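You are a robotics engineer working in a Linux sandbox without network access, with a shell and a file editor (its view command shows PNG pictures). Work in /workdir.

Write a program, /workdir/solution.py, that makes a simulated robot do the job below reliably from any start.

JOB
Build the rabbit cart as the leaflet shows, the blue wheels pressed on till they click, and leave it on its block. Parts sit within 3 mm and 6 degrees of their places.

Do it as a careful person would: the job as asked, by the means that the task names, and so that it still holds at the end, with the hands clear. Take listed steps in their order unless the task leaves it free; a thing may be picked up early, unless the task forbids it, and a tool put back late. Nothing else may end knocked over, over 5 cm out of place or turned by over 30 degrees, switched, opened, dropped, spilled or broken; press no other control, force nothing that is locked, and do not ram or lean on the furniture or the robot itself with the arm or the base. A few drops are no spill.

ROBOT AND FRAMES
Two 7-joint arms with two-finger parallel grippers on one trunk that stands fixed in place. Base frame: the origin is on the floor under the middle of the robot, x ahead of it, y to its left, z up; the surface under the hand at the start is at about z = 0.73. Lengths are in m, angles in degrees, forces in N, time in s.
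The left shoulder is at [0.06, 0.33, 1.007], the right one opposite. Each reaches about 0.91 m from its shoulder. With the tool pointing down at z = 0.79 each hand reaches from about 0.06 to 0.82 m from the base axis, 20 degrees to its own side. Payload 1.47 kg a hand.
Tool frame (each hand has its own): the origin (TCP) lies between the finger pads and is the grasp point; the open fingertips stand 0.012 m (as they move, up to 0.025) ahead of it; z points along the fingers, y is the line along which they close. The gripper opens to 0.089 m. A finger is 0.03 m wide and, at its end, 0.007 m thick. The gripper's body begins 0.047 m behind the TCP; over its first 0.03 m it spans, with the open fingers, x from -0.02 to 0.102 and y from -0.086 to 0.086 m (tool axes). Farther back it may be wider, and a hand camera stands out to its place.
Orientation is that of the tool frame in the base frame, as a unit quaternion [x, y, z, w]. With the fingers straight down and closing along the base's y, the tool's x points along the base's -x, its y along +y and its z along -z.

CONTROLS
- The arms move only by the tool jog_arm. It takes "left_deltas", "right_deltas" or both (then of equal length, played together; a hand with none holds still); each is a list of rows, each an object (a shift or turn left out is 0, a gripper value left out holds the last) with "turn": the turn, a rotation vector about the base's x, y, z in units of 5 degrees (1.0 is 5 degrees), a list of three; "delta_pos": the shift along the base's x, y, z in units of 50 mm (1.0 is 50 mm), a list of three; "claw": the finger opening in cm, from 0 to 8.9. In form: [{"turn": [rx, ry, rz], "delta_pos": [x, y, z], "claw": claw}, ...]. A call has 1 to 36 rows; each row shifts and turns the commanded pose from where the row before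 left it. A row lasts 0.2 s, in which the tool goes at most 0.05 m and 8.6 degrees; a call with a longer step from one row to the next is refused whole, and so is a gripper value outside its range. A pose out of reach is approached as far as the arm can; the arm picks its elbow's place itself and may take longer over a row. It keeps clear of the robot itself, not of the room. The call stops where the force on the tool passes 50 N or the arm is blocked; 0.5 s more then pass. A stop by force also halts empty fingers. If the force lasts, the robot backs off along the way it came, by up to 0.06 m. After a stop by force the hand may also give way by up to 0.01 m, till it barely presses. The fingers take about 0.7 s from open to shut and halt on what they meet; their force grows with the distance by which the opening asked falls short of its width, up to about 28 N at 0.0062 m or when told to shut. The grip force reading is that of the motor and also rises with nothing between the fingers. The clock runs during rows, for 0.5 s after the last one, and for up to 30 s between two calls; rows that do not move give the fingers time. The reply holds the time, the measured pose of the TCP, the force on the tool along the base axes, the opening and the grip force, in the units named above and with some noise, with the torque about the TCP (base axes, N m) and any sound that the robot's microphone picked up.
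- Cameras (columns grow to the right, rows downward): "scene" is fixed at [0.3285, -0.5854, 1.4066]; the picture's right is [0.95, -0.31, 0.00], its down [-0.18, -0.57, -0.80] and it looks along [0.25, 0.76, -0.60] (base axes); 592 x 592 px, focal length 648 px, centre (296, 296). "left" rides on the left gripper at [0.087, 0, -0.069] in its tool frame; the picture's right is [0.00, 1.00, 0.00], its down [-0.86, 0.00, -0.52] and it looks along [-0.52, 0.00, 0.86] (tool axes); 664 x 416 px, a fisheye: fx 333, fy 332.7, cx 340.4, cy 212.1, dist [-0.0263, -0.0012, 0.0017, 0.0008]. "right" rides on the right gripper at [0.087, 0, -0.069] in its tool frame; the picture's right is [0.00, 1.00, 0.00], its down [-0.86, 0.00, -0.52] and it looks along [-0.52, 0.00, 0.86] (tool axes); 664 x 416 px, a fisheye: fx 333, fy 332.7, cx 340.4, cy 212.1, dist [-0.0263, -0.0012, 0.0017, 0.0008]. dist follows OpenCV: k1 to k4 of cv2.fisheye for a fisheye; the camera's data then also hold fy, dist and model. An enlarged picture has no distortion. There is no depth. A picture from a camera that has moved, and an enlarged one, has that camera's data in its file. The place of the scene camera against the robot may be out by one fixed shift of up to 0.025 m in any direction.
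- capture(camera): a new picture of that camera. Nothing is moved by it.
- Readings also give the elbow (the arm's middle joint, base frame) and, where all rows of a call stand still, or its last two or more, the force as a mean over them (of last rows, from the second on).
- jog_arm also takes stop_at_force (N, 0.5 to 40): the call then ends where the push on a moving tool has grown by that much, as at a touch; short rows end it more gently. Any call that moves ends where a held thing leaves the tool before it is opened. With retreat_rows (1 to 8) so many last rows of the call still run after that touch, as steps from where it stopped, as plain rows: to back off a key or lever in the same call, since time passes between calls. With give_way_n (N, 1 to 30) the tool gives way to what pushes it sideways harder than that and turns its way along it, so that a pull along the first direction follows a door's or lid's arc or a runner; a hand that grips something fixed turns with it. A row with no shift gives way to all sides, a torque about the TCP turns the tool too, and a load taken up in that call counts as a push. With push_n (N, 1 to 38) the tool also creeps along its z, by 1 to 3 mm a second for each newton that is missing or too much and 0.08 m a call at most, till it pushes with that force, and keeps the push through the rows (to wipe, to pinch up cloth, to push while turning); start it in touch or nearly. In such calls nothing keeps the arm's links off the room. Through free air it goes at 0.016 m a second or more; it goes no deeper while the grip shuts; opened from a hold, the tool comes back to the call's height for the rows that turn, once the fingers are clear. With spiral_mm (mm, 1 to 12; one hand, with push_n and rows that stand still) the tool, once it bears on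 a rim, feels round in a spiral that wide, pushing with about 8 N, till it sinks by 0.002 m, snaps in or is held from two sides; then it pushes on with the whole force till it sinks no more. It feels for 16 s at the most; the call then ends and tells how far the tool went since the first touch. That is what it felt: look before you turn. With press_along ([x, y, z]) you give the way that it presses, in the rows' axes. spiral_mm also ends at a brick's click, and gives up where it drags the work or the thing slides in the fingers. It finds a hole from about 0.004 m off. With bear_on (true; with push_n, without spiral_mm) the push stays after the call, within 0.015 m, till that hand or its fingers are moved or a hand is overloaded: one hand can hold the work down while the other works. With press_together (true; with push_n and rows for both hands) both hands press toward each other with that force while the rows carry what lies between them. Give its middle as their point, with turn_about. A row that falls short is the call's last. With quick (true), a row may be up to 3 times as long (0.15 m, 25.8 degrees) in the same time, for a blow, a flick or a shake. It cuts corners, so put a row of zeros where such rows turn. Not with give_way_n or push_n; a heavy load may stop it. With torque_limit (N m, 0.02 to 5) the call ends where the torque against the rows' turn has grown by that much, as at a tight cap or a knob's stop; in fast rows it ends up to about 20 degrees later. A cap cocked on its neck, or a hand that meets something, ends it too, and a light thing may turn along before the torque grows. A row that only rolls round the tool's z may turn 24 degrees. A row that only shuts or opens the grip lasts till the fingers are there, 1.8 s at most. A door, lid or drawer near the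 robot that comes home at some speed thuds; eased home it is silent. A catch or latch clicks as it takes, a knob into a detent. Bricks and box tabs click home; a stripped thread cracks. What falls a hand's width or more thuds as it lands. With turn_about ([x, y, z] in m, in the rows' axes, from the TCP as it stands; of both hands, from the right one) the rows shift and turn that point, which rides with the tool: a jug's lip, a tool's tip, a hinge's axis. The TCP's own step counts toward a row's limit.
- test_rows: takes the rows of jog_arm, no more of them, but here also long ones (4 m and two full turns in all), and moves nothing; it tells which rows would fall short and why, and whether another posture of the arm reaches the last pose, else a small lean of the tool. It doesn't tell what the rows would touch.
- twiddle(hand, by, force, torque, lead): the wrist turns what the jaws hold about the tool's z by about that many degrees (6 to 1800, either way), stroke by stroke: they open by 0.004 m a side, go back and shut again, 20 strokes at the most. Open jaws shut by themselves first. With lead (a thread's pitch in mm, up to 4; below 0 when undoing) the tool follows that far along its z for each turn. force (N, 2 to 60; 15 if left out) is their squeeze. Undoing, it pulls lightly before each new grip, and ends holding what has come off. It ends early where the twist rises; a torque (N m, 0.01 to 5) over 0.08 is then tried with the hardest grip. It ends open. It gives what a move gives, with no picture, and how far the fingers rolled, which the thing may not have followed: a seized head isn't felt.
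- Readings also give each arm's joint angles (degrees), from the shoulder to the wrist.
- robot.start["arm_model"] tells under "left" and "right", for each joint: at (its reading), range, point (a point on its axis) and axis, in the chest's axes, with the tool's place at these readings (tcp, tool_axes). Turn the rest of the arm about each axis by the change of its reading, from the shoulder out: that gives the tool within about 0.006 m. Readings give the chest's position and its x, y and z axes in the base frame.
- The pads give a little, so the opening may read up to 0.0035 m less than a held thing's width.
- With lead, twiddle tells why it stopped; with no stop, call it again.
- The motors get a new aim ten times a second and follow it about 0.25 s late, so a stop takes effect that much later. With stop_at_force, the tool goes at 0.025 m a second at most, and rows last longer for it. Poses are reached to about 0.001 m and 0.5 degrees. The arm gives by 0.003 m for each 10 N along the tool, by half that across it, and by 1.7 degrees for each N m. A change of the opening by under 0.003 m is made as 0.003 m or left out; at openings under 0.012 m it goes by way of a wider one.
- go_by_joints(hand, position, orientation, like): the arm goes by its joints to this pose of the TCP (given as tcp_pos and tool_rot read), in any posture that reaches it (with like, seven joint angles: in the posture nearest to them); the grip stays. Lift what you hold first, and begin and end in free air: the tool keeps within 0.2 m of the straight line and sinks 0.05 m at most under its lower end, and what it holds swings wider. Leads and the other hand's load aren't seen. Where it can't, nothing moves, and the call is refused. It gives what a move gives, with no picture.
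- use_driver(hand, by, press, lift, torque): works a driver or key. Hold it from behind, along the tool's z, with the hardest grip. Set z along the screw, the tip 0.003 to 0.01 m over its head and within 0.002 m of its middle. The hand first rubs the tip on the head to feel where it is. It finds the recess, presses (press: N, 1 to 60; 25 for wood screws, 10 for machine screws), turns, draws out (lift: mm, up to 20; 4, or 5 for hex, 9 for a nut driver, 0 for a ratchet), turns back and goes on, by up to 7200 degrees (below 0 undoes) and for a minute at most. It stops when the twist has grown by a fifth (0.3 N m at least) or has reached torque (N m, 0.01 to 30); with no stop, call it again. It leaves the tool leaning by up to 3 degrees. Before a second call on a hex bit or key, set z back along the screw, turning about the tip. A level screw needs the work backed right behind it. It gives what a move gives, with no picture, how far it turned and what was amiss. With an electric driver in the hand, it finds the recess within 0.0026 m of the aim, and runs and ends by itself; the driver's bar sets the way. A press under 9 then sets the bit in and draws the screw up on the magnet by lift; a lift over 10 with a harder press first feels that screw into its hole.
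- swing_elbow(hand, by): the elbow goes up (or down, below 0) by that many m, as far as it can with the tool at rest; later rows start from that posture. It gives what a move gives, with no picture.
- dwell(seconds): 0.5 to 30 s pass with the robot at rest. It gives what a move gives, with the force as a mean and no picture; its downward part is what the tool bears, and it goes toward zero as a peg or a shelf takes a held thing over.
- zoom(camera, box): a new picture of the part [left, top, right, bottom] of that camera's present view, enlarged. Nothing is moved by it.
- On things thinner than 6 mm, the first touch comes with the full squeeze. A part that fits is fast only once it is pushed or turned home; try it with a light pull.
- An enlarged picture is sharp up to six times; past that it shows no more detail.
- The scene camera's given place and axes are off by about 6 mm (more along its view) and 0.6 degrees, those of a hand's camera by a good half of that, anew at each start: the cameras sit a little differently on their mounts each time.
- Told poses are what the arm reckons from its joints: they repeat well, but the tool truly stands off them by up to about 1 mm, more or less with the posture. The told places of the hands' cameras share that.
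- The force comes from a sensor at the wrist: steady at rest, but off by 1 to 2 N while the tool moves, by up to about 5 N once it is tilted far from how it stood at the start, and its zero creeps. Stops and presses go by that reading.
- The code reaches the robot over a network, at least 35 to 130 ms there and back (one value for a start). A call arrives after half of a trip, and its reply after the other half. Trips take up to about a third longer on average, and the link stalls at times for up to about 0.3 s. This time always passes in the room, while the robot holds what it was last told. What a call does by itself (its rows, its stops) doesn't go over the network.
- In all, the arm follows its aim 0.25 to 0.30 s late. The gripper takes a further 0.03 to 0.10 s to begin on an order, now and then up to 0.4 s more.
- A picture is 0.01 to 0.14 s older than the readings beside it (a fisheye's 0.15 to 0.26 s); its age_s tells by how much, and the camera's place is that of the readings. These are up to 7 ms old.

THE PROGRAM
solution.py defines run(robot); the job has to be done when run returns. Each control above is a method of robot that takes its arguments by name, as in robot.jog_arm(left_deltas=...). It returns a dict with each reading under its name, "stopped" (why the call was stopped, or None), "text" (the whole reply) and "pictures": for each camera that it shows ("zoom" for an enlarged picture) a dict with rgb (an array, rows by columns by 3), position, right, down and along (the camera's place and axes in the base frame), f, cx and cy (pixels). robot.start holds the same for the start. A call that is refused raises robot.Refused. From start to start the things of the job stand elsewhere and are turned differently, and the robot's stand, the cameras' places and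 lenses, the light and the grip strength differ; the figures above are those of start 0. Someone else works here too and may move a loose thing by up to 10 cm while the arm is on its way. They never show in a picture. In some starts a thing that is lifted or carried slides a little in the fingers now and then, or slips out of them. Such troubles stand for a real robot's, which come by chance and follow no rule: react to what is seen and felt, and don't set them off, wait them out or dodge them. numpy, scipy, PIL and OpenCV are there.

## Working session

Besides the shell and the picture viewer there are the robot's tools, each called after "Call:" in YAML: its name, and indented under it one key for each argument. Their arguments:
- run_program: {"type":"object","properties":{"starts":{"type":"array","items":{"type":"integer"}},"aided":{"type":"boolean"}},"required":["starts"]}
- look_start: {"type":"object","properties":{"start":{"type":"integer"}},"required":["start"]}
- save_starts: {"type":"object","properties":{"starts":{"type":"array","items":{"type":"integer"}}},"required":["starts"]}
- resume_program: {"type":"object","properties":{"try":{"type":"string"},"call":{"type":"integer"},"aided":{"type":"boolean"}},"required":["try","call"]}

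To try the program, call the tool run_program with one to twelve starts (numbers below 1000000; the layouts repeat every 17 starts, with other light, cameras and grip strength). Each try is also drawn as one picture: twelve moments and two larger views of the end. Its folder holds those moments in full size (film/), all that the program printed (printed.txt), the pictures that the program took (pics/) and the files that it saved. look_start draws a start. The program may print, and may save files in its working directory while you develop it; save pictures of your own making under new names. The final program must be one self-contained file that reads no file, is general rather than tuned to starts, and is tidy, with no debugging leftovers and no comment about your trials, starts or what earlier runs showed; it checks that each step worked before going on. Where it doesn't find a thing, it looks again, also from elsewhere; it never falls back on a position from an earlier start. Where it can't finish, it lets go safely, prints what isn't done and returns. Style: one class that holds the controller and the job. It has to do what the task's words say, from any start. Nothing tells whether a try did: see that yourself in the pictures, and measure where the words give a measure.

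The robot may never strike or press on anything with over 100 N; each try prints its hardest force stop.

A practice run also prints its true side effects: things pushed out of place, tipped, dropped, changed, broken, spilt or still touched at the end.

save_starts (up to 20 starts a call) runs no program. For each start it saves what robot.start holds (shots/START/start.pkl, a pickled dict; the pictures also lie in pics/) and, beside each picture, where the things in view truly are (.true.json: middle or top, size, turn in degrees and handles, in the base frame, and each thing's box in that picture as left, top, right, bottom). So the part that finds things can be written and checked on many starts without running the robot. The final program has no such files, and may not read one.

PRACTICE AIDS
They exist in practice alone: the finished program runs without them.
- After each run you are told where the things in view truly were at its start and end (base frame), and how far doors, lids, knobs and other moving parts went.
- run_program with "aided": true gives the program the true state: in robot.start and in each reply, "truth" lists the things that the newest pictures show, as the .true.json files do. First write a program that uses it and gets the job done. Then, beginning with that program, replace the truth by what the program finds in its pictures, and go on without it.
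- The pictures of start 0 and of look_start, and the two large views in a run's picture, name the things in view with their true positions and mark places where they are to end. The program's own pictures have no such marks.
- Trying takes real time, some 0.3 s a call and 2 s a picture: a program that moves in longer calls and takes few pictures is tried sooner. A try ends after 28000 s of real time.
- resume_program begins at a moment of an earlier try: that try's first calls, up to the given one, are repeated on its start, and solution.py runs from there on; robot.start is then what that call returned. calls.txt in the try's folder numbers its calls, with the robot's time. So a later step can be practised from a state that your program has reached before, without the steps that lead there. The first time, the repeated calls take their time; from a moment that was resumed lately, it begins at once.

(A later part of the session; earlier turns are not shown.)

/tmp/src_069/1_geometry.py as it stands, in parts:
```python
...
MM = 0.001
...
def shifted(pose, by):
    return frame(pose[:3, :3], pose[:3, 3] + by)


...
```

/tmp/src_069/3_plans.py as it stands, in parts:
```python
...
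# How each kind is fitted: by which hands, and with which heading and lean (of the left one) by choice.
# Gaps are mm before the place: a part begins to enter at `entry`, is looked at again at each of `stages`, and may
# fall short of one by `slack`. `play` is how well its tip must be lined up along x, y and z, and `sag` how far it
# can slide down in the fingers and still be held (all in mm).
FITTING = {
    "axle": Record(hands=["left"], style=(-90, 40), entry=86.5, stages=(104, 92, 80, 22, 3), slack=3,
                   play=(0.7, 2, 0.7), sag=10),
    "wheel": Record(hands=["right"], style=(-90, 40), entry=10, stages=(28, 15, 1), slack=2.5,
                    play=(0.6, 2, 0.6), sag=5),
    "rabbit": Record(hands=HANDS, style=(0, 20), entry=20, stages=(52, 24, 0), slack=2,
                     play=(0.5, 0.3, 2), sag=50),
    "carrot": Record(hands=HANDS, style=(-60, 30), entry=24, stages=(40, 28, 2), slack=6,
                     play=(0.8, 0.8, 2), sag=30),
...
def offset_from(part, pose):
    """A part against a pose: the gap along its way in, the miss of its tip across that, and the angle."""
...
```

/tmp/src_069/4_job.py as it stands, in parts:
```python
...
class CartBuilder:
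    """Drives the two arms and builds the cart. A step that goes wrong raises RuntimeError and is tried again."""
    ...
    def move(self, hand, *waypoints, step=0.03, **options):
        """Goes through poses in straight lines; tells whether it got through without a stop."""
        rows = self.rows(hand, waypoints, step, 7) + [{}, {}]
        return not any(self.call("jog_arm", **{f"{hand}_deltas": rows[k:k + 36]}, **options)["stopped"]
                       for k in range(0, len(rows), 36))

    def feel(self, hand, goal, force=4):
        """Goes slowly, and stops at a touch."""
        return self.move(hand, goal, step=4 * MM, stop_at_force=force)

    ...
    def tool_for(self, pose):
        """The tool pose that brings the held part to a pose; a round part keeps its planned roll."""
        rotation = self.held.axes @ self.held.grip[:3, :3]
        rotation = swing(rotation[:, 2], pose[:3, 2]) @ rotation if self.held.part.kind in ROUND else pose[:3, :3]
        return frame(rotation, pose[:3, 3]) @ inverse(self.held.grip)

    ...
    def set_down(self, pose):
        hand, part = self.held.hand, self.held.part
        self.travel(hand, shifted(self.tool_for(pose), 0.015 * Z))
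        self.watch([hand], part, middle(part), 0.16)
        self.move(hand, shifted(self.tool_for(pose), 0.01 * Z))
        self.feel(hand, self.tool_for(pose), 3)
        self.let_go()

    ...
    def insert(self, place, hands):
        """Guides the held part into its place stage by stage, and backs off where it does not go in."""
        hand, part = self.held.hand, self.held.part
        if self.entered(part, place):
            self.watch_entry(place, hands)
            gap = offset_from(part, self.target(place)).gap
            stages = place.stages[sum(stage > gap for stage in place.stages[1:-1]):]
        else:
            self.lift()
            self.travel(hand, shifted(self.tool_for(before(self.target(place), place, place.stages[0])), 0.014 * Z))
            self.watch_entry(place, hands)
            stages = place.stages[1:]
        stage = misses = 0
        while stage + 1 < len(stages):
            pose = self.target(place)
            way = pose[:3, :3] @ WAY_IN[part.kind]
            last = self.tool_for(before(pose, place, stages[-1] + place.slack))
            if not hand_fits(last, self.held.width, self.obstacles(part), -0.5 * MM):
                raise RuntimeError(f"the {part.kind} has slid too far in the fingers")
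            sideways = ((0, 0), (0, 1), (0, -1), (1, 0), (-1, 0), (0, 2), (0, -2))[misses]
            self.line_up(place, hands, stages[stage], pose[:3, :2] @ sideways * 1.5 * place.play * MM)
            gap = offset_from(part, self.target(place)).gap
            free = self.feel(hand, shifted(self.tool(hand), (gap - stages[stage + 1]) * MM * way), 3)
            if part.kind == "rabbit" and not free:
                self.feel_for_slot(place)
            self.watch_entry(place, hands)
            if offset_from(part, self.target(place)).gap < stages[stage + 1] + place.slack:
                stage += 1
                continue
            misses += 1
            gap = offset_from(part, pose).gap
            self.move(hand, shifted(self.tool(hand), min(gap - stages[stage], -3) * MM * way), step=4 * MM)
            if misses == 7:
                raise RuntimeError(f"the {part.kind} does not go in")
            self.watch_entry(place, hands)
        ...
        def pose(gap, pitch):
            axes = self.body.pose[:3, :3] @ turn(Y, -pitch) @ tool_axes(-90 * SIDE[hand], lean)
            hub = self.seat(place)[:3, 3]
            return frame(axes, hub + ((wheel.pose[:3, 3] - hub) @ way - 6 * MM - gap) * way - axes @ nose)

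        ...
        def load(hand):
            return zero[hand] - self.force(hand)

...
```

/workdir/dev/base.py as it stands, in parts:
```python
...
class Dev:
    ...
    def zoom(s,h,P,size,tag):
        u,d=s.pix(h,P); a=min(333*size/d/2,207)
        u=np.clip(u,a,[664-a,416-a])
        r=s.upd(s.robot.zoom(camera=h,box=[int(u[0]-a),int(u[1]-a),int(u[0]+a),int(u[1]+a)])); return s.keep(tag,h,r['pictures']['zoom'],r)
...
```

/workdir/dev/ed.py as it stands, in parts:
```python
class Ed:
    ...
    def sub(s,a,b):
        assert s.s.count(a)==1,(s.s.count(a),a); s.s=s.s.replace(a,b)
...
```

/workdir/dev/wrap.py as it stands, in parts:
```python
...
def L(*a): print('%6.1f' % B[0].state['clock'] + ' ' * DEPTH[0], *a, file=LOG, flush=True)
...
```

View /workdir/runs/069_start245/film.png

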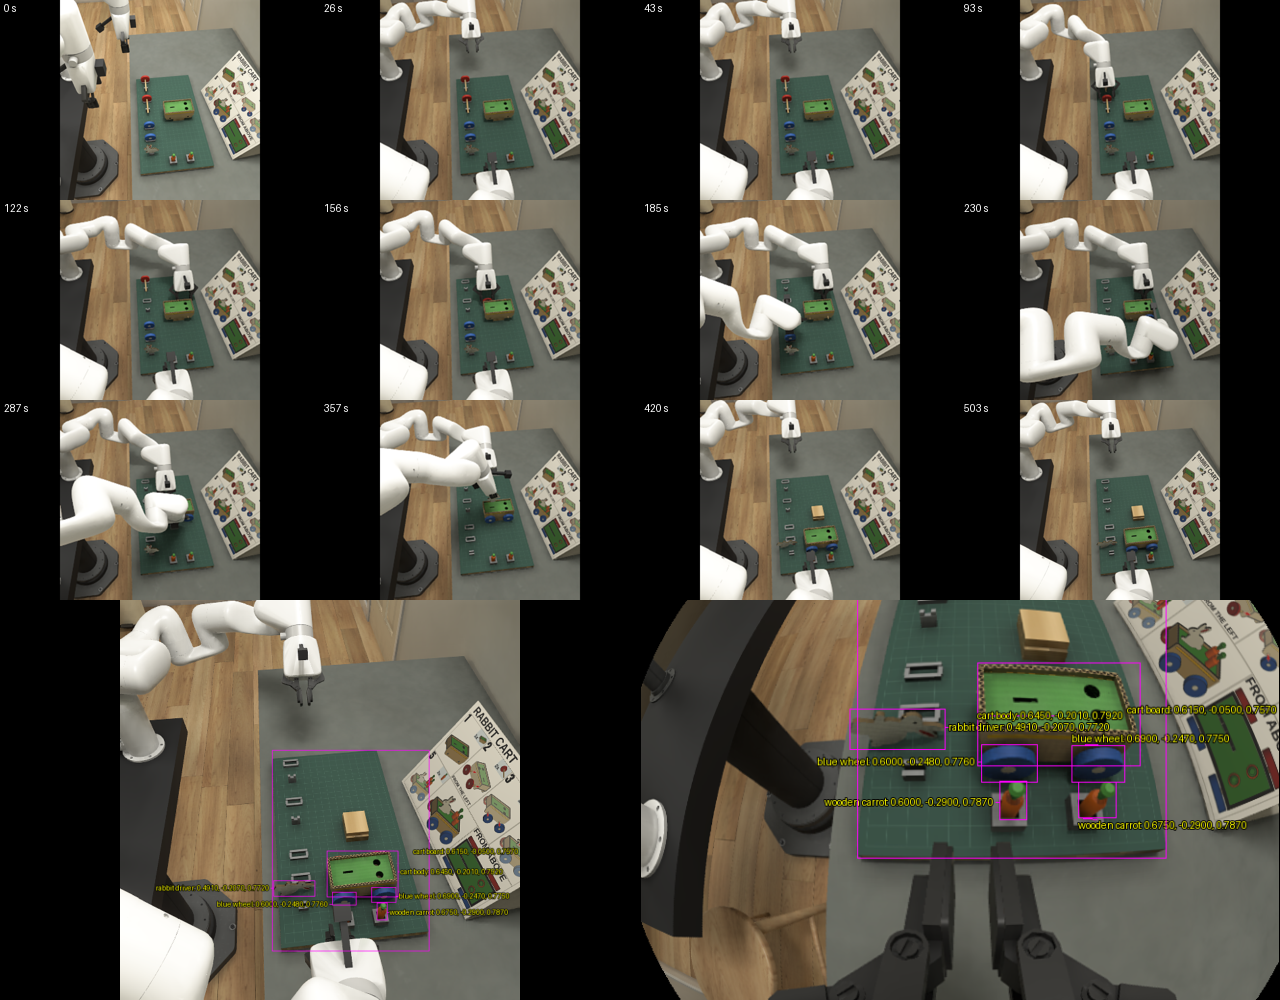

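```bash
cd /workdir; ls runs/069_start245; sed -n 175,290p runs/069_start245/calls.txt | tr '\n' ';' ; ls runs/069_start245/pics | tail -50 | tr '\n' ' '; ls runs/069_start245/film
```

```text
calls.txt
film
film.png
pics
printed.txt
solution.py
175 254.1 s jog_arm;176 255.6 s jog_arm;177 255.7 s zoom;178 257.6 s jog_arm;179 258.7 s jog_arm;180 259.9 s jog_arm;181 261.5 s jog_arm;182 261.6 s zoom;183 263.6 s jog_arm;184 266.4 s jog_arm;185 267.8 s jog_arm;186 267.9 s zoom;187 269.4 s jog_arm;188 272.6 s jog_arm;189 274.3 s jog_arm;190 276.1 s jog_arm;191 278.6 s jog_arm;192 278.6 s zoom;193 279.2 s zoom;194 281.7 s jog_arm;195 281.7 s zoom;196 282.5 s zoom;197 284.8 s jog_arm;198 284.8 s zoom;199 285.6 s zoom;200 287.1 s jog_arm;201 289.3 s jog_arm;202 290.7 s jog_arm;203 290.8 s test_rows;204 292.8 s jog_arm;205 297.4 s jog_arm;206 297.5 s zoom;207 299.4 s jog_arm;208 300.8 s jog_arm;209 302.0 s jog_arm;210 303.1 s jog_arm;211 304.3 s jog_arm;212 305.5 s jog_arm;213 306.7 s jog_arm;214 307.9 s jog_arm;215 309.1 s jog_arm;216 310.2 s jog_arm;217 311.4 s jog_arm;218 312.6 s jog_arm;219 313.8 s jog_arm;220 315.0 s jog_arm;221 316.2 s jog_arm;222 317.4 s jog_arm;223 318.7 s jog_arm;224 319.9 s jog_arm;225 321.0 s jog_arm;226 322.2 s jog_arm;227 323.4 s jog_arm;228 324.6 s jog_arm;229 326.1 s jog_arm;230 326.2 s zoom;231 326.8 s zoom;232 329.3 s jog_arm;233 330.4 s test_rows;234 330.5 s test_rows;235 331.9 s jog_arm;236 333.1 s jog_arm;237 339.1 s jog_arm;238 341.7 s jog_arm;239 341.7 s zoom;240 343.4 s jog_arm;241 346.4 s jog_arm;242 348.2 s jog_arm;243 350.0 s jog_arm;244 354.0 s jog_arm;245 356.9 s jog_arm;246 357.0 s zoom;247 357.4 s zoom;248 361.4 s jog_arm;249 362.6 s jog_arm;250 363.8 s jog_arm;251 363.8 s zoom;252 364.3 s zoom;253 366.6 s jog_arm;254 373.4 s jog_arm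;255 373.5 s zoom;256 373.8 s zoom;257 377.1 s jog_arm;258 377.2 s zoom;259 377.5 s zoom;260 382.1 s jog_arm;261 384.6 s jog_arm;262 386.4 s jog_arm;263 386.5 s zoom;264 388.5 s jog_arm;265 389.6 s jog_arm;266 390.7 s jog_arm;267 392.9 s jog_arm;268 395.5 s jog_arm;269 396.5 s go_by_joints;270 397.6 s jog_arm;271 403.6 s jog_arm;272 405.3 s jog_arm;273 406.4 s go_by_joints;274 407.6 s jog_arm;275 407.6 s zoom;276 409.8 s jog_arm;277 409.9 s zoom;278 412.4 s jog_arm;279 413.3 s go_by_joints;280 414.4 s jog_arm;281 414.5 s zoom;282 416.8 s jog_arm;283 416.9 s zoom;284 419.5 s jog_arm;285 420.3 s go_by_joints;286 451.5 s jog_arm;287 451.6 s zoom;288 453.9 s jog_arm;289 454.0 s zoom;290 456.5 s jog_arm;280_zoom.json 280_zoom.png 281_zoom.json 281_zoom.png 285_zoom.json 285_zoom.png 286_zoom.json 286_zoom.png 289_zoom.json 289_zoom.png 290_zoom.json 290_zoom.png 293_zoom.json 293_zoom.png 294_zoom.json 294_zoom.png 298_zoom.json 298_zoom.png 311_zoom.json 311_zoom.png 313_zoom.json 313_zoom.png 317_zoom.json 317_zoom.png 319_zoom.json 319_zoom.png 325_zoom.json 325_zoom.png 327_zoom.json 327_zoom.png 331_zoom.json 331_zoom.png 333_zoom.json 333_zoom.png 337_zoom.json 337_zoom.png 340_zoom.json 340_zoom.png 344_zoom.json 344_zoom.png 346_zoom.json 346_zoom.png 350_zoom.json 350_zoom.png 352_zoom.json 352_zoom.png 356_zoom.json 356_zoom.png 358_zoom.json 358_zoom.png 00_0s.png
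01_26s.png
02_43s.png
03_93s.png
04_122s.png
05_156s.png
06_185s.png
07_230s.png
08_287s.png
09_357s.png
10_420s.png
11_503s.png
```

```bash
cd /workdir/runs/069_start245; python - <<'E'
import cv2,glob,json,numpy as np
fs=sorted(glob.glob('pics/*_zoom.png'))
sel=[f for f in fs if 255<=int(f[5:8])<=300]
ims=[]
for f in sel:
    im=cv2.imread(f); im=cv2.resize(im,(400,400)); j=json.load(open(f[:-3]+'json'))
    print(f, np.round(j['position'],4), np.round(j['along'],3))
    cv2.putText(im,f[5:8],(5,25),0,0.8,(0,255,255),2); ims.append(im)
while len(ims)%4: ims.append(np.zeros((400,400,3),np.uint8))
cv2.imwrite('/tmp/m245.png',np.vstack([np.hstack(ims[i:i+4]) for i in range(0,len(ims),4)]))
E
```

```text
pics/262_zoom.png [0.6149 0.0311 0.8959] [-0.    -0.243 -0.97 ]
pics/263_zoom.png [ 0.6149 -0.1307  0.8953] [-0.001  0.244 -0.97 ]
pics/272_zoom.png [ 0.5649 -0.2454  0.9501] [-0.196  0.006 -0.981]
pics/280_zoom.png [0.6309 0.126  0.9698] [-0.002 -0.482 -0.876]
pics/281_zoom.png [ 0.6826 -0.0482  1.0223] [-0.19  -0.01  -0.982]
pics/285_zoom.png [0.6309 0.126  0.9698] [-0.002 -0.482 -0.876]
pics/286_zoom.png [ 0.6819 -0.0457  0.9791] [-0.192 -0.027 -0.981]
pics/289_zoom.png [0.6309 0.126  0.9698] [-0.002 -0.482 -0.876]
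pics/290_zoom.png [ 0.6799 -0.0434  0.9604] [-0.172 -0.04  -0.984]
pics/293_zoom.png [0.6309 0.126  0.9698] [-0.002 -0.482 -0.876]
pics/294_zoom.png [ 0.6801 -0.0431  0.9824] [-0.173 -0.041 -0.984]
pics/298_zoom.png [ 0.6552 -0.1956  0.9828] [-0.171 -0.041 -0.984]
```

View /tmp/m245.png

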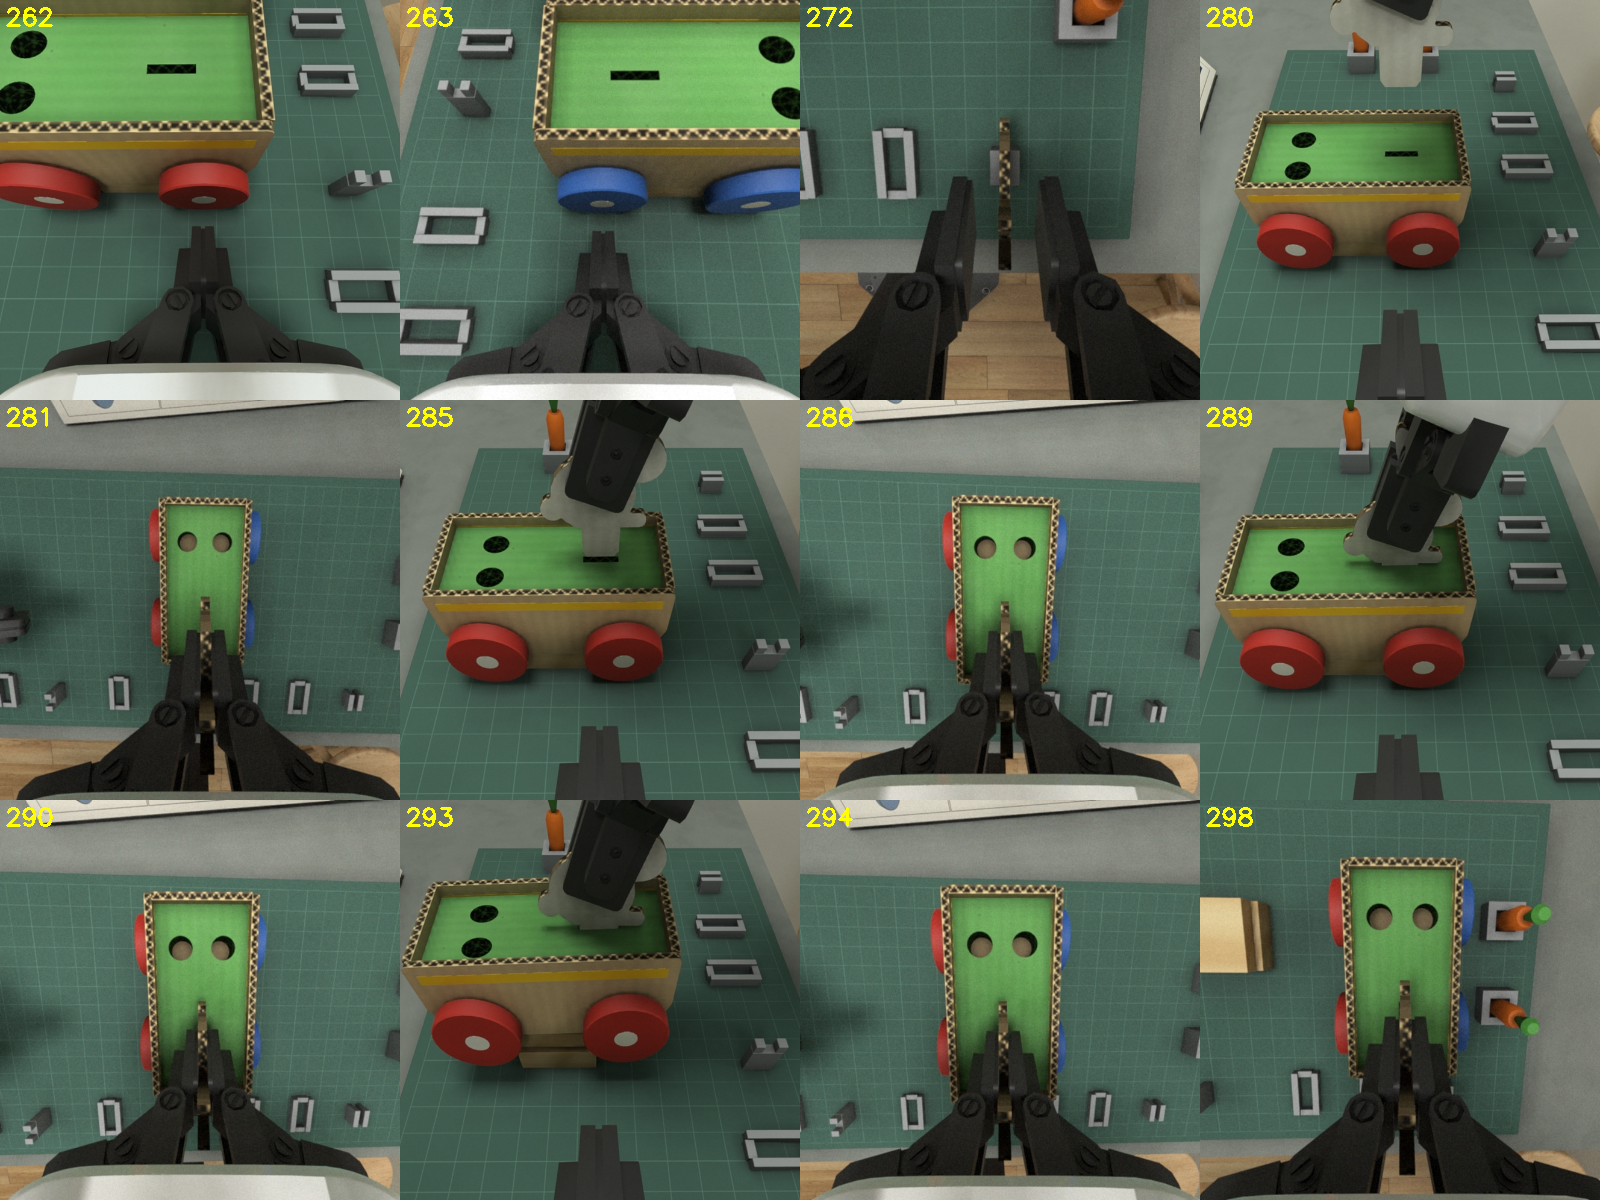

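```bash
cd /workdir; cat > dev/probe245.py <<'E'
import numpy as np
def show(tag, r):
    print(tag, '| stopped:', r.get('stopped'), '| pos', r['right_tcp_pos'], 'rot', r['right_tool_rot'], 'F', r['right_force'], 'T', r['right_wrist_torque'], 'w', r['right_width'])
def truth(robot):
    r = robot.zoom(camera='left', box=[200, 40, 480, 320])
    for t in r.get('truth', []):
        if any(k in str(t.get('name')) for k in ('rabbit', 'body', 'wheel')): print('    ', {k: v for k, v in t.items() if k not in ('box', 'boxes', 'size')})
def run(robot):
    show('253', robot.start); print(robot.start['text'][:400]); truth(robot)
    r = robot.jog_arm(right_deltas=[{}, {}], push_n=4, spiral_mm=3, press_along=[0, 0, -1]); show('spiral', r); print(r['text'][:600]); truth(robot)
    for f in (3, 5, 8):
        r = robot.jog_arm(right_deltas=[{'delta_pos': [0, 0, -0.04]}] * 2 + [{}, {}], stop_at_force=f); show('push %d' % f, r); truth(robot)
    r = robot.jog_arm(right_deltas=[{'claw': 1.4}, {}, {}]); show('open', r); truth(robot)
    r = robot.jog_arm(right_deltas=[{'delta_pos': [0, 0, 0.25]}] * 5 + [{}]); show('up', r); truth(robot)
E
cp dev/probe245.py solution.py; sed -n 185,220p src/1_geometry.py
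```

```text
def hand_pieces(width):
    """The room that the gripper takes up, in the tool's frame: four pieces of fingers, then the rest."""
    tip, half = finger_reach(width), width / 2
    finger = [(15.2, tip + 0.4), (16.6, tip - 4), (16.6, tip - 41)]
    links = [(half + 2, tip - 38), (half + 16, tip - 38), (half + 50, tip - 62), (half + 46, tip - 82), (10, -70)]
    return ([plate("grey", [(end * x, z) for end in (-1, 1) for x, z in finger], (side * half, side * (half + 7)))
             for side in (-1, 1)]
            + [box("grey", (-9, 9), (side * half, side * (half + 13.7)), (tip - 12, tip - 45)) for side in (-1, 1)]
            + [piece("grey", [(x, side * y, z) for x in (-14, 14) for y, z in links]) for side in (-1, 1)]
            + [plate("grey", [(-19, -46), (27, -46), (-38, -150), (38, -150)], (-53, 53)),
               box("grey", (-57, -25), (-22, 22), (-118, -81)),
               plate("grey", [(70, -76), (97, -59), (113, -86), (86, -102)], (-15, 15)),
               plate("grey", [(30, -130), (30, -116), (88, -98), (80, -86)], (-7, 7)),
               lathe("grey", [(-150, 53), (-180, 53), (-240, 115), (-290, 115)])])


WHEEL_HOLDER = shape([box("grey", (-21, 21), (-12, 12), (0, 8))])
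SHAPES = {
    "board": shape([box("mat", (-160, 160), (-280, 280), (-0.5, 0)),
                    box("card", (-160, 160), (-280, 280), (-20, -0.5))], 50),
    "leaflet": shape([plate("print", [(180, -20), (185, -20), (370, 260), (375, 260)], (-320, 320))], 12),
    "body": shape(body_pieces()),
    "axle": shape(wheel_pieces("red") + [lathe("bright", [(5, 3.95), (91.6, 3.95), (94.2, 2.3)])]),
    "wheel": shape(wheel_pieces("blue") + [lathe("dark", [(5, 4.1), (6.05, 4.1)])]),
    "rabbit": shape(rabbit_pieces()),
    "carrot": shape([lathe("orange", [(0, 1), (8, 7.5), (46.4, 9.15), (52.2, 6.9)]),
                     lathe("green", [(52.2, 2.5), (70.2, 6.5), (74.1, 4)])]),
    "body holder": shape([box("card", (-28, 28), (-32, 32), (20, 34)), box("card", (-28, 28), (-37, 37), (0, 20))]),
    "axle holder": shape(WHEEL_HOLDER.pieces + [box("grey", (-10, 10), (-70, -63), (0, 29))]),
    "wheel holder": WHEEL_HOLDER,
    "rabbit holder": shape([box("grey", (-11, 11), (-9, 9), (0, 14))]),
    "carrot holder": shape([box("grey", (-14.5, 14.5), (-14.5, 14.5), (0, 20))]),
}
MARKS = {"body": "green", "axle": "red", "wheel": "blue", "carrot": "orange", "rabbit": "grey"}
```

Call:
resume_program:
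  try: "069_start245"
  call: 253
  aided: true

```text
start 245: the program ran to its end; ended at 381 s after 13 calls; force stops 0; side effects: none; picture: runs/070_start245/film.png
truly, at the start (base frame, m): red wheel axle middle [0.51, 0.155, 0.775], turned 90.0 degrees; wooden carrot middle [0.6, -0.29, 0.787], turned -90.0 degrees; red wheel axle middle [0.51, 0.01, 0.775], turned 90.0 degrees; wooden carrot middle [0.675, -0.29, 0.787], turned -90.0 degrees; rabbit driver middle [0.511, -0.245, 0.796], turned -90.0 degrees; blue wheel middle [0.51, -0.111, 0.775], turned -64.0 degrees; blue wheel middle [0.51, -0.176, 0.775], turned -64.0 degrees; cart body middle [0.66, -0.05, 0.798], turned -90.0 degrees; cart board middle [0.615, -0.05, 0.757], turned -90.0 degrees
truly, at the end (base frame, m): red wheel axle middle [0.614, -0.048, 0.78], turned -15.0 degrees; wooden carrot middle [0.6, -0.29, 0.787], turned -90.0 degrees; red wheel axle middle [0.704, -0.049, 0.78], turned -6.0 degrees; wooden carrot middle [0.675, -0.29, 0.787], turned -90.0 degrees; rabbit driver middle [0.63, -0.05, 0.846], turned -90.0 degrees; blue wheel middle [0.704, -0.095, 0.78], turned 3.0 degrees; blue wheel middle [0.614, -0.094, 0.78], turned -180.0 degrees; cart body middle [0.659, -0.05, 0.798], turned -90.0 degrees; cart board middle [0.615, -0.05, 0.757], turned -90.0 degrees; cart leaflet middle [0.943, -0.09, 0.863], turned -84.0 degrees
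e | pos [0.625, -0.0475, 0.8658] rot [0.985, 0.011, 0.174, 0.016] F [-3.5, -2.8, 7.4] T [0.01, 0.11, -0.07] w 0.005
     {'name': 'red wheel axle', 'centre': [0.614, -0.048, 0.78], 'yaw': -57.0, 'tilt': 90, 'foot_top_z': [0.755, 0.806]}
     {'name': 'red wheel axle', 'centre': [0.704, -0.049, 0.78], 'yaw': -57.0, 'tilt': 90, 'foot_top_z': [0.755, 0.806]}
     {'name': 'rabbit driver', 'centre': [0.63, -0.048, 0.851], 'yaw': -89.0, 'tilt': 2, 'foot_top_z': [0.805, 0.898]}
     {'name': 'blue wheel', 'centre': [0.704, -0.095, 0.78], 'yaw': -21.0, 'tilt': 90, 'foot_top_z': [0.755, 0.806]}
     {'name': 'blue wheel', 'centre': [0.614, -0.094, 0.78], 'yaw': -178.0, 'tilt': 90, 'foot_top_z': [0.754, 0.806]}
     {'name': 'cart body', 'centre': [0.659, -0.05, 0.798], 'yaw': -90.0, 'tilt': 0, 'foot_top_z': [0.77, 0.827]}
open | stopped: None | pos [0.625, -0.0476, 0.8657] rot [0.985, 0.012, 0.173, 0.015] F [-0.5, -0.7, 0.5] T [0.1, -0.03, 0.03] w 0.014
     {'name': 'red wheel axle', 'centre': [0.614, -0.048, 0.78], 'yaw': -15.0, 'tilt': 90, 'foot_top_z': [0.755, 0.806]}
     {'name': 'red wheel axle', 'centre': [0.704, -0.049, 0.78], 'yaw': -6.0, 'tilt': 90, 'foot_top_z': [0.755, 0.806]}
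     {'name': 'rabbit driver', 'centre': [0.63, -0.05, 0.846], 'yaw': -90.0, 'tilt': 0, 'foot_top_z': [0.8, 0.893]}
     {'name': 'blue wheel', 'centre': [0.704, -0.095, 0.78], 'yaw': 3.0, 'tilt': 90, 'foot_top_z': [0.755, 0.806]}
     {'name': 'blue wheel', 'centre': [0.614, -0.094, 0.78], 'yaw': -180.0, 'tilt': 90, 'foot_top_z': [0.754, 0.806]}
     {'name': 'cart body', 'centre': [0.659, -0.05, 0.798], 'yaw': -90.0, 'tilt': 0, 'foot_top_z': [0.77, 0.827]}
up | stopped: None | pos [0.6246, -0.0473, 0.9232] rot [0.985, 0.012, 0.173, 0.015] F [-0.3, -0.3, 0.5] T [0.04, 0.0, 0.01] w 0.014
     {'name': 'red wheel axle', 'centre': [0.614, -0.048, 0.78], 'yaw': -15.0, 'tilt': 90, 'foot_top_z': [0.755, 0.806]}
     {'name': 'red wheel axle', 'centre': [0.704, -0.049, 0.78], 'yaw': -6.0, 'tilt': 90, 'foot_top_z': [0.755, 0.806]}
     {'name': 'rabbit driver', 'centre': [0.63, -0.05, 0.846], 'yaw': -90.0, 'tilt': 0, 'foot_top_z': [0.8, 0.893]}
     {'name': 'blue wheel', 'centre': [0.704, -0.095, 0.78], 'yaw': 3.0, 'tilt': 90, 'foot_top_z': [0.755, 0.806]}
     {'name': 'blue wheel', 'centre': [0.614, -0.094, 0.78], 'yaw': -180.0, 'tilt': 90, 'foot_top_z': [0.754, 0.806]}
     {'name': 'cart body', 'centre': [0.659, -0.05, 0.798], 'yaw': -90.0, 'tilt': 0, 'foot_top_z': [0.77, 0.827]}
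```

```bash
cd /workdir; ./mk.sh; grep -v -E "wheel" runs/070_start245/printed.txt | cut -c1-900; sed -n 150,183p src/1_geometry.py
```

```text
253 | stopped: stopped in row 3 (right hand): the force on the tool changed by as much as was asked; the commanded pose now lies on the row's line, as far along as the tool got | pos [0.625, -0.0495, 0.8809] rot [0.984, 0.017, 0.175, 0.008] F [-0.6, -0.3, 1.2] T [0.04, -0.02, 0.01] w 0.0047
clock: 366.6
left_tcp_pos: [0.6305, 0.1092, 0.8597]
left_tool_rot: [0.613, -0.612, 0.354, 0.353]
left_force: [-0.3, -0.6, 2.0]
left_wrist_torque: [0.3, -0.04, 0.05]
left_width: 0.0
left_gripper_force: 19.8
left_joint angles: [-54.5, 100.7, 90.2, 100.4, -51.4, 52.9, -60.7]
left_elbow: [0.2701, 0.534, 0.953]
right_tcp_pos: [0.625, -0.0495, 0.8809]
right_tool_rot: [0.984, 0.017, 0.175, 0.008]
right_f
     {'name': 'rabbit driver', 'centre': [0.63, -0.05, 0.866], 'yaw': -88.0, 'tilt': 1, 'foot_top_z': [0.82, 0.913]}
     {'name': 'cart body', 'centre': [0.659, -0.05, 0.798], 'yaw': -89.0, 'tilt': 0, 'foot_top_z': [0.77, 0.827]}
spiral | stopped: stopped in row 2 (right hand): it sank and bears again, or is held from two sides; the commanded pose is now the measured one | pos [0.6251, -0.0472, 0.8689] rot [0.985, 0.011, 0.173, 0.016] F [-0.1, -0.8, 1.1] T [0.06, -0.03, -0.02] w 0.0047
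clock: 372.7
left_tcp_pos: [0.6305, 0.1091, 0.8596]
left_tool_rot: [0.613, -0.612, 0.354, 0.353]
left_force: [-0.4, -0.6, 2.0]
left_mean force: [-0.41, -0.6, 2.07]
left_wrist_torque: [0.3, -0.04, 0.06]
left_width: 0.0
left_gripper_force: 19.7
left_joint angles: [-54.4, 100.7, 90.1, 100.4, -51.4, 52.9, -60.7]
left_elbow: [0.2701, 0.534, 0.953]
right_tcp_pos: [0.6251, -0.0472, 0.8689]
right_tool_rot: [0.985, 0.011, 0.173, 0.016]
right_force: [-0.1, -0.8, 1.1]
right_mean force: [-0.84, -0.67, 3.41]
right_wrist_torque: [0.06, -0.03, -0.02]
right_width: 0.0047
right_gripper_force: 26.3
right_joint 
     {'name': 'rabbit driver', 'centre': [0.63, -0.048, 0.854], 'yaw': -89.0, 'tilt': 2, 'foot_top_z': [0.808, 0.901]}
     {'name': 'cart body', 'centre': [0.659, -0.05, 0.798], 'yaw': -90.0, 'tilt': 0, 'foot_top_z': [0.77, 0.827]}
push 3 | stopped: stopped in row 3 (right hand): the force on the tool changed by as much as was asked; the commanded pose now lies on the row's line, as far along as the tool got | pos [0.6251, -0.0474, 0.8682] rot [0.985, 0.012, 0.173, 0.016] F [0.0, -1.1, 0.0] T [0.09, -0.01, 0.0] w 0.0047
     {'name': 'rabbit driver', 'centre': [0.63, -0.048, 0.854], 'yaw': -89.0, 'tilt': 2, 'foot_top_z': [0.807, 0.9]}
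     {'name': 'cart body', 'centre': [0.659, -0.05, 0.799], 'yaw': -90.0, 'tilt': 0, 'foot_top_z': [0.77, 0.827]}
push 5 | stopped: None | pos [0.625, -0.0474, 0.8673] rot [0.985, 0.012, 0.173, 0.016] F [-1.9, -2.0, 3.6] T [0.06, 0.03, -0.02] w 0.0047
     {'name': 'rabbit driver', 'centre': [0.63, -0.048, 0.853], 'yaw': -89.0, 'tilt': 2, 'foot_top_z': [0.806, 0.899]}
     {'name': 'cart body', 'centre': [0.659, -0.05, 0.798], 'yaw': -90.0, 'tilt': 0, 'foot_top_z': [0.77, 0.827]}
push 8 | stopped: None | pos [0.625, -0.0475, 0.8658] rot [0.985, 0.011, 0.174, 0.016] F [-3.5, -2.8, 7.4] T [0.01, 0.11, -0.07] w 0.005
     {'name': 'rabbit driver', 'centre': [0.63, -0.048, 0.851], 'yaw': -89.0, 'tilt': 2, 'foot_top_z': [0.805, 0.898]}
     {'name': 'cart body', 'centre': [0.659, -0.05, 0.798], 'yaw': -90.0, 'tilt': 0, 'foot_top_z': [0.77, 0.827]}
open | stopped: None | pos [0.625, -0.0476, 0.8657] rot [0.985, 0.012, 0.173, 0.015] F [-0.5, -0.7, 0.5] T [0.1, -0.03, 0.03] w 0.014
     {'name': 'rabbit driver', 'centre': [0.63, -0.05, 0.846], 'yaw': -90.0, 'tilt': 0, 'foot_top_z': [0.8, 0.893]}
     {'name': 'cart body', 'centre': [0.659, -0.05, 0.798], 'yaw': -90.0, 'tilt': 0, 'foot_top_z': [0.77, 0.827]}
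up | stopped: None | pos [0.6246, -0.0473, 0.9232] rot [0.985, 0.012, 0.173, 0.015] F [-0.3, -0.3, 0.5] T [0.04, 0.0, 0.01] w 0.014
     {'name': 'rabbit driver', 'centre': [0.63, -0.05, 0.846], 'yaw': -90.0, 'tilt': 0, 'foot_top_z': [0.8, 0.893]}
     {'name': 'cart body', 'centre': [0.659, -0.05, 0.798], 'yaw': -90.0, 'tilt': 0, 'foot_top_z': [0.77, 0.827]}
def body_pieces():
    """The body above the middle of its block, its slot toward -x; z counts from the mat."""
    wall = [(side * x, z) for side in (-1, 1) for x, z in [(62.2, 19.8), (72, 45.3), (72, 77)]]
    pieces = [plate("card", [(x, min(max(z, 34), 69.9)) for x, z in wall], (-33, 33)),
              box("green", (-67, 67), (-32.4, 32.4), (69, 70.05)),
              box("dark", (-41.1, -18.9), (-2.6, 2.6), (69, 70.1))]
    for side in (-1, 1):
        pieces += [plate("card", wall, (side * 32.4, side * 37.35)),
                   box("card", (side * 67, side * 72), (-33, 33), (60, 77)),
                   box("yellow", (-66, 66), (side * 37, side * 37.55), (65.1, 70.7)),
                   lathe("dark", [(69, 8.25), (70.1, 8.25)], 38, side * 15)]
        pieces += [plate("dark", oval(x, 31, 4.2), (side * 37, side * 37.4)) for x in (-45, 45)]
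    return pieces


def finger_reach(width):
    """How far the fingertips stand ahead of the TCP at an opening, both in mm."""
    return np.sqrt(55 ** 2 - (width / 2 - 9) ** 2) - 30.3


def finger_pieces(width):
    """The fingers as they look at an opening: pads, plates and backings, in the tool's frame."""
    def rounded(half_width, front, radius, length):
        corner = [(half_width - radius, 0), (half_width - 0.3 * radius, 0.3 * radius),
                  (half_width, radius), (half_width, length)]
        return [(side * x, front - back) for side in (-1, 1) for x, back in corner]

    tip = finger_reach(width)
    layers = [(rounded(14.2, tip - 1, 3, 37), 0, 1.8), (rounded(16.6, tip, 4, 41), 1.8, 6.9),
              (rounded(9, tip - 12.1, 0, 33), 6, 13.7)]
    return [plate("dark", outline, (side * (width / 2 + inner), side * (width / 2 + outer)))
            for side in (-1, 1) for outline, inner, outer in layers]
```

```bash
cd /workdir; python - <<'E'
exec(open('/workdir/dev/ed.py').read())
with Ed('/workdir/src/3_plans.py') as e:
    e.sub('''# Gaps are mm before the place: a part begins to enter at `entry`, is looked at again at each of `stages`, and may
# fall short of one by `slack`. `play` is how well its tip must be lined up along x, y and z, and `sag` how far it
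# can slide down in the fingers and still be held (all in mm).''',
'''# Gaps are mm before the place: a part begins to enter at `entry`, is looked at again at each of `stages`, may fall
# short of one by `slack`, and sinks home by its own weight from `drop`. `play` is how well its tip must be lined up
# along x, y and z, and `sag` how far it can slide down in the fingers and still be held (all in mm).''')
    e.sub('stages=(104, 92, 80, 22, 3), slack=3,', 'stages=(104, 92, 80, 22, 3), slack=3, drop=0,')
    e.sub('stages=(28, 15, 1), slack=2.5,', 'stages=(28, 15, 1), slack=2.5, drop=0,')
    e.sub('stages=(52, 24, 0), slack=2,', 'stages=(52, 24, 0), slack=2, drop=16,')
    e.sub('stages=(40, 28, 2), slack=6,', 'stages=(40, 28, 2), slack=6, drop=16,')
with Ed('/workdir/src/4_job.py') as e:
    e.sub('''        """Guides the held part into its place stage by stage, and backs off where it does not go in."""
''', '''        """Guides the held part into its place stage by stage, and backs off where it does not go in.

        A part that stands deep in the deck is never drawn back, as it may be wedged and lift the cart with it.
        """
''')
    e.sub('''            self.line_up(place, hands, stages[stage], pose[:3, :2] @ sideways * 1.5 * place.play * MM)
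''', '''            if offset_from(part, pose).gap > place.drop:
                self.line_up(place, hands, stages[stage], pose[:3, :2] @ sideways * 1.5 * place.play * MM)
''')
    e.sub('''.gap < stages[stage + 1] + place.slack:''', '''.gap < max(stages[stage + 1] + place.slack, place.drop):''')
    e.sub('''        self.move(hand, shifted(self.tool_for(pose), 0.01 * Z))
        self.feel(hand, self.tool_for(pose), 3)
''', '''        self.feel(hand, shifted(self.tool_for(pose), 0.01 * Z), 5)
        self.feel(hand, self.tool_for(pose), 3)
''')
E
cat > dev/bias.py <<'E'
# ---- forced mis-aim of the rabbit and carrots, first line-up only
_line_up = CartBuilder.line_up; BIASED = set()
def line_up(self, place, hands, gap, bias):
    if place.kind in ('rabbit', 'carrot') and place.name not in BIASED:
        BIASED.add(place.name)
        rng = np.random.default_rng([int(self.robot.start['pictures']['left']['rgb'].sum()), len(BIASED)])
        extra = np.array([rng.uniform(-1, 1), rng.choice([-1, 1]) * rng.uniform(1, 2.2), 0]) * MM * (1 if place.kind == 'rabbit' else 1.3)
        L('BIAS', place.name, extra * 1000); bias = bias + extra
    return _line_up(self, place, hands, gap, bias)
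CartBuilder.line_up = line_up
E
./mk.sh dev dev/bias.py; awk 'length>120' src/*.py
```

```text
(no output)
```

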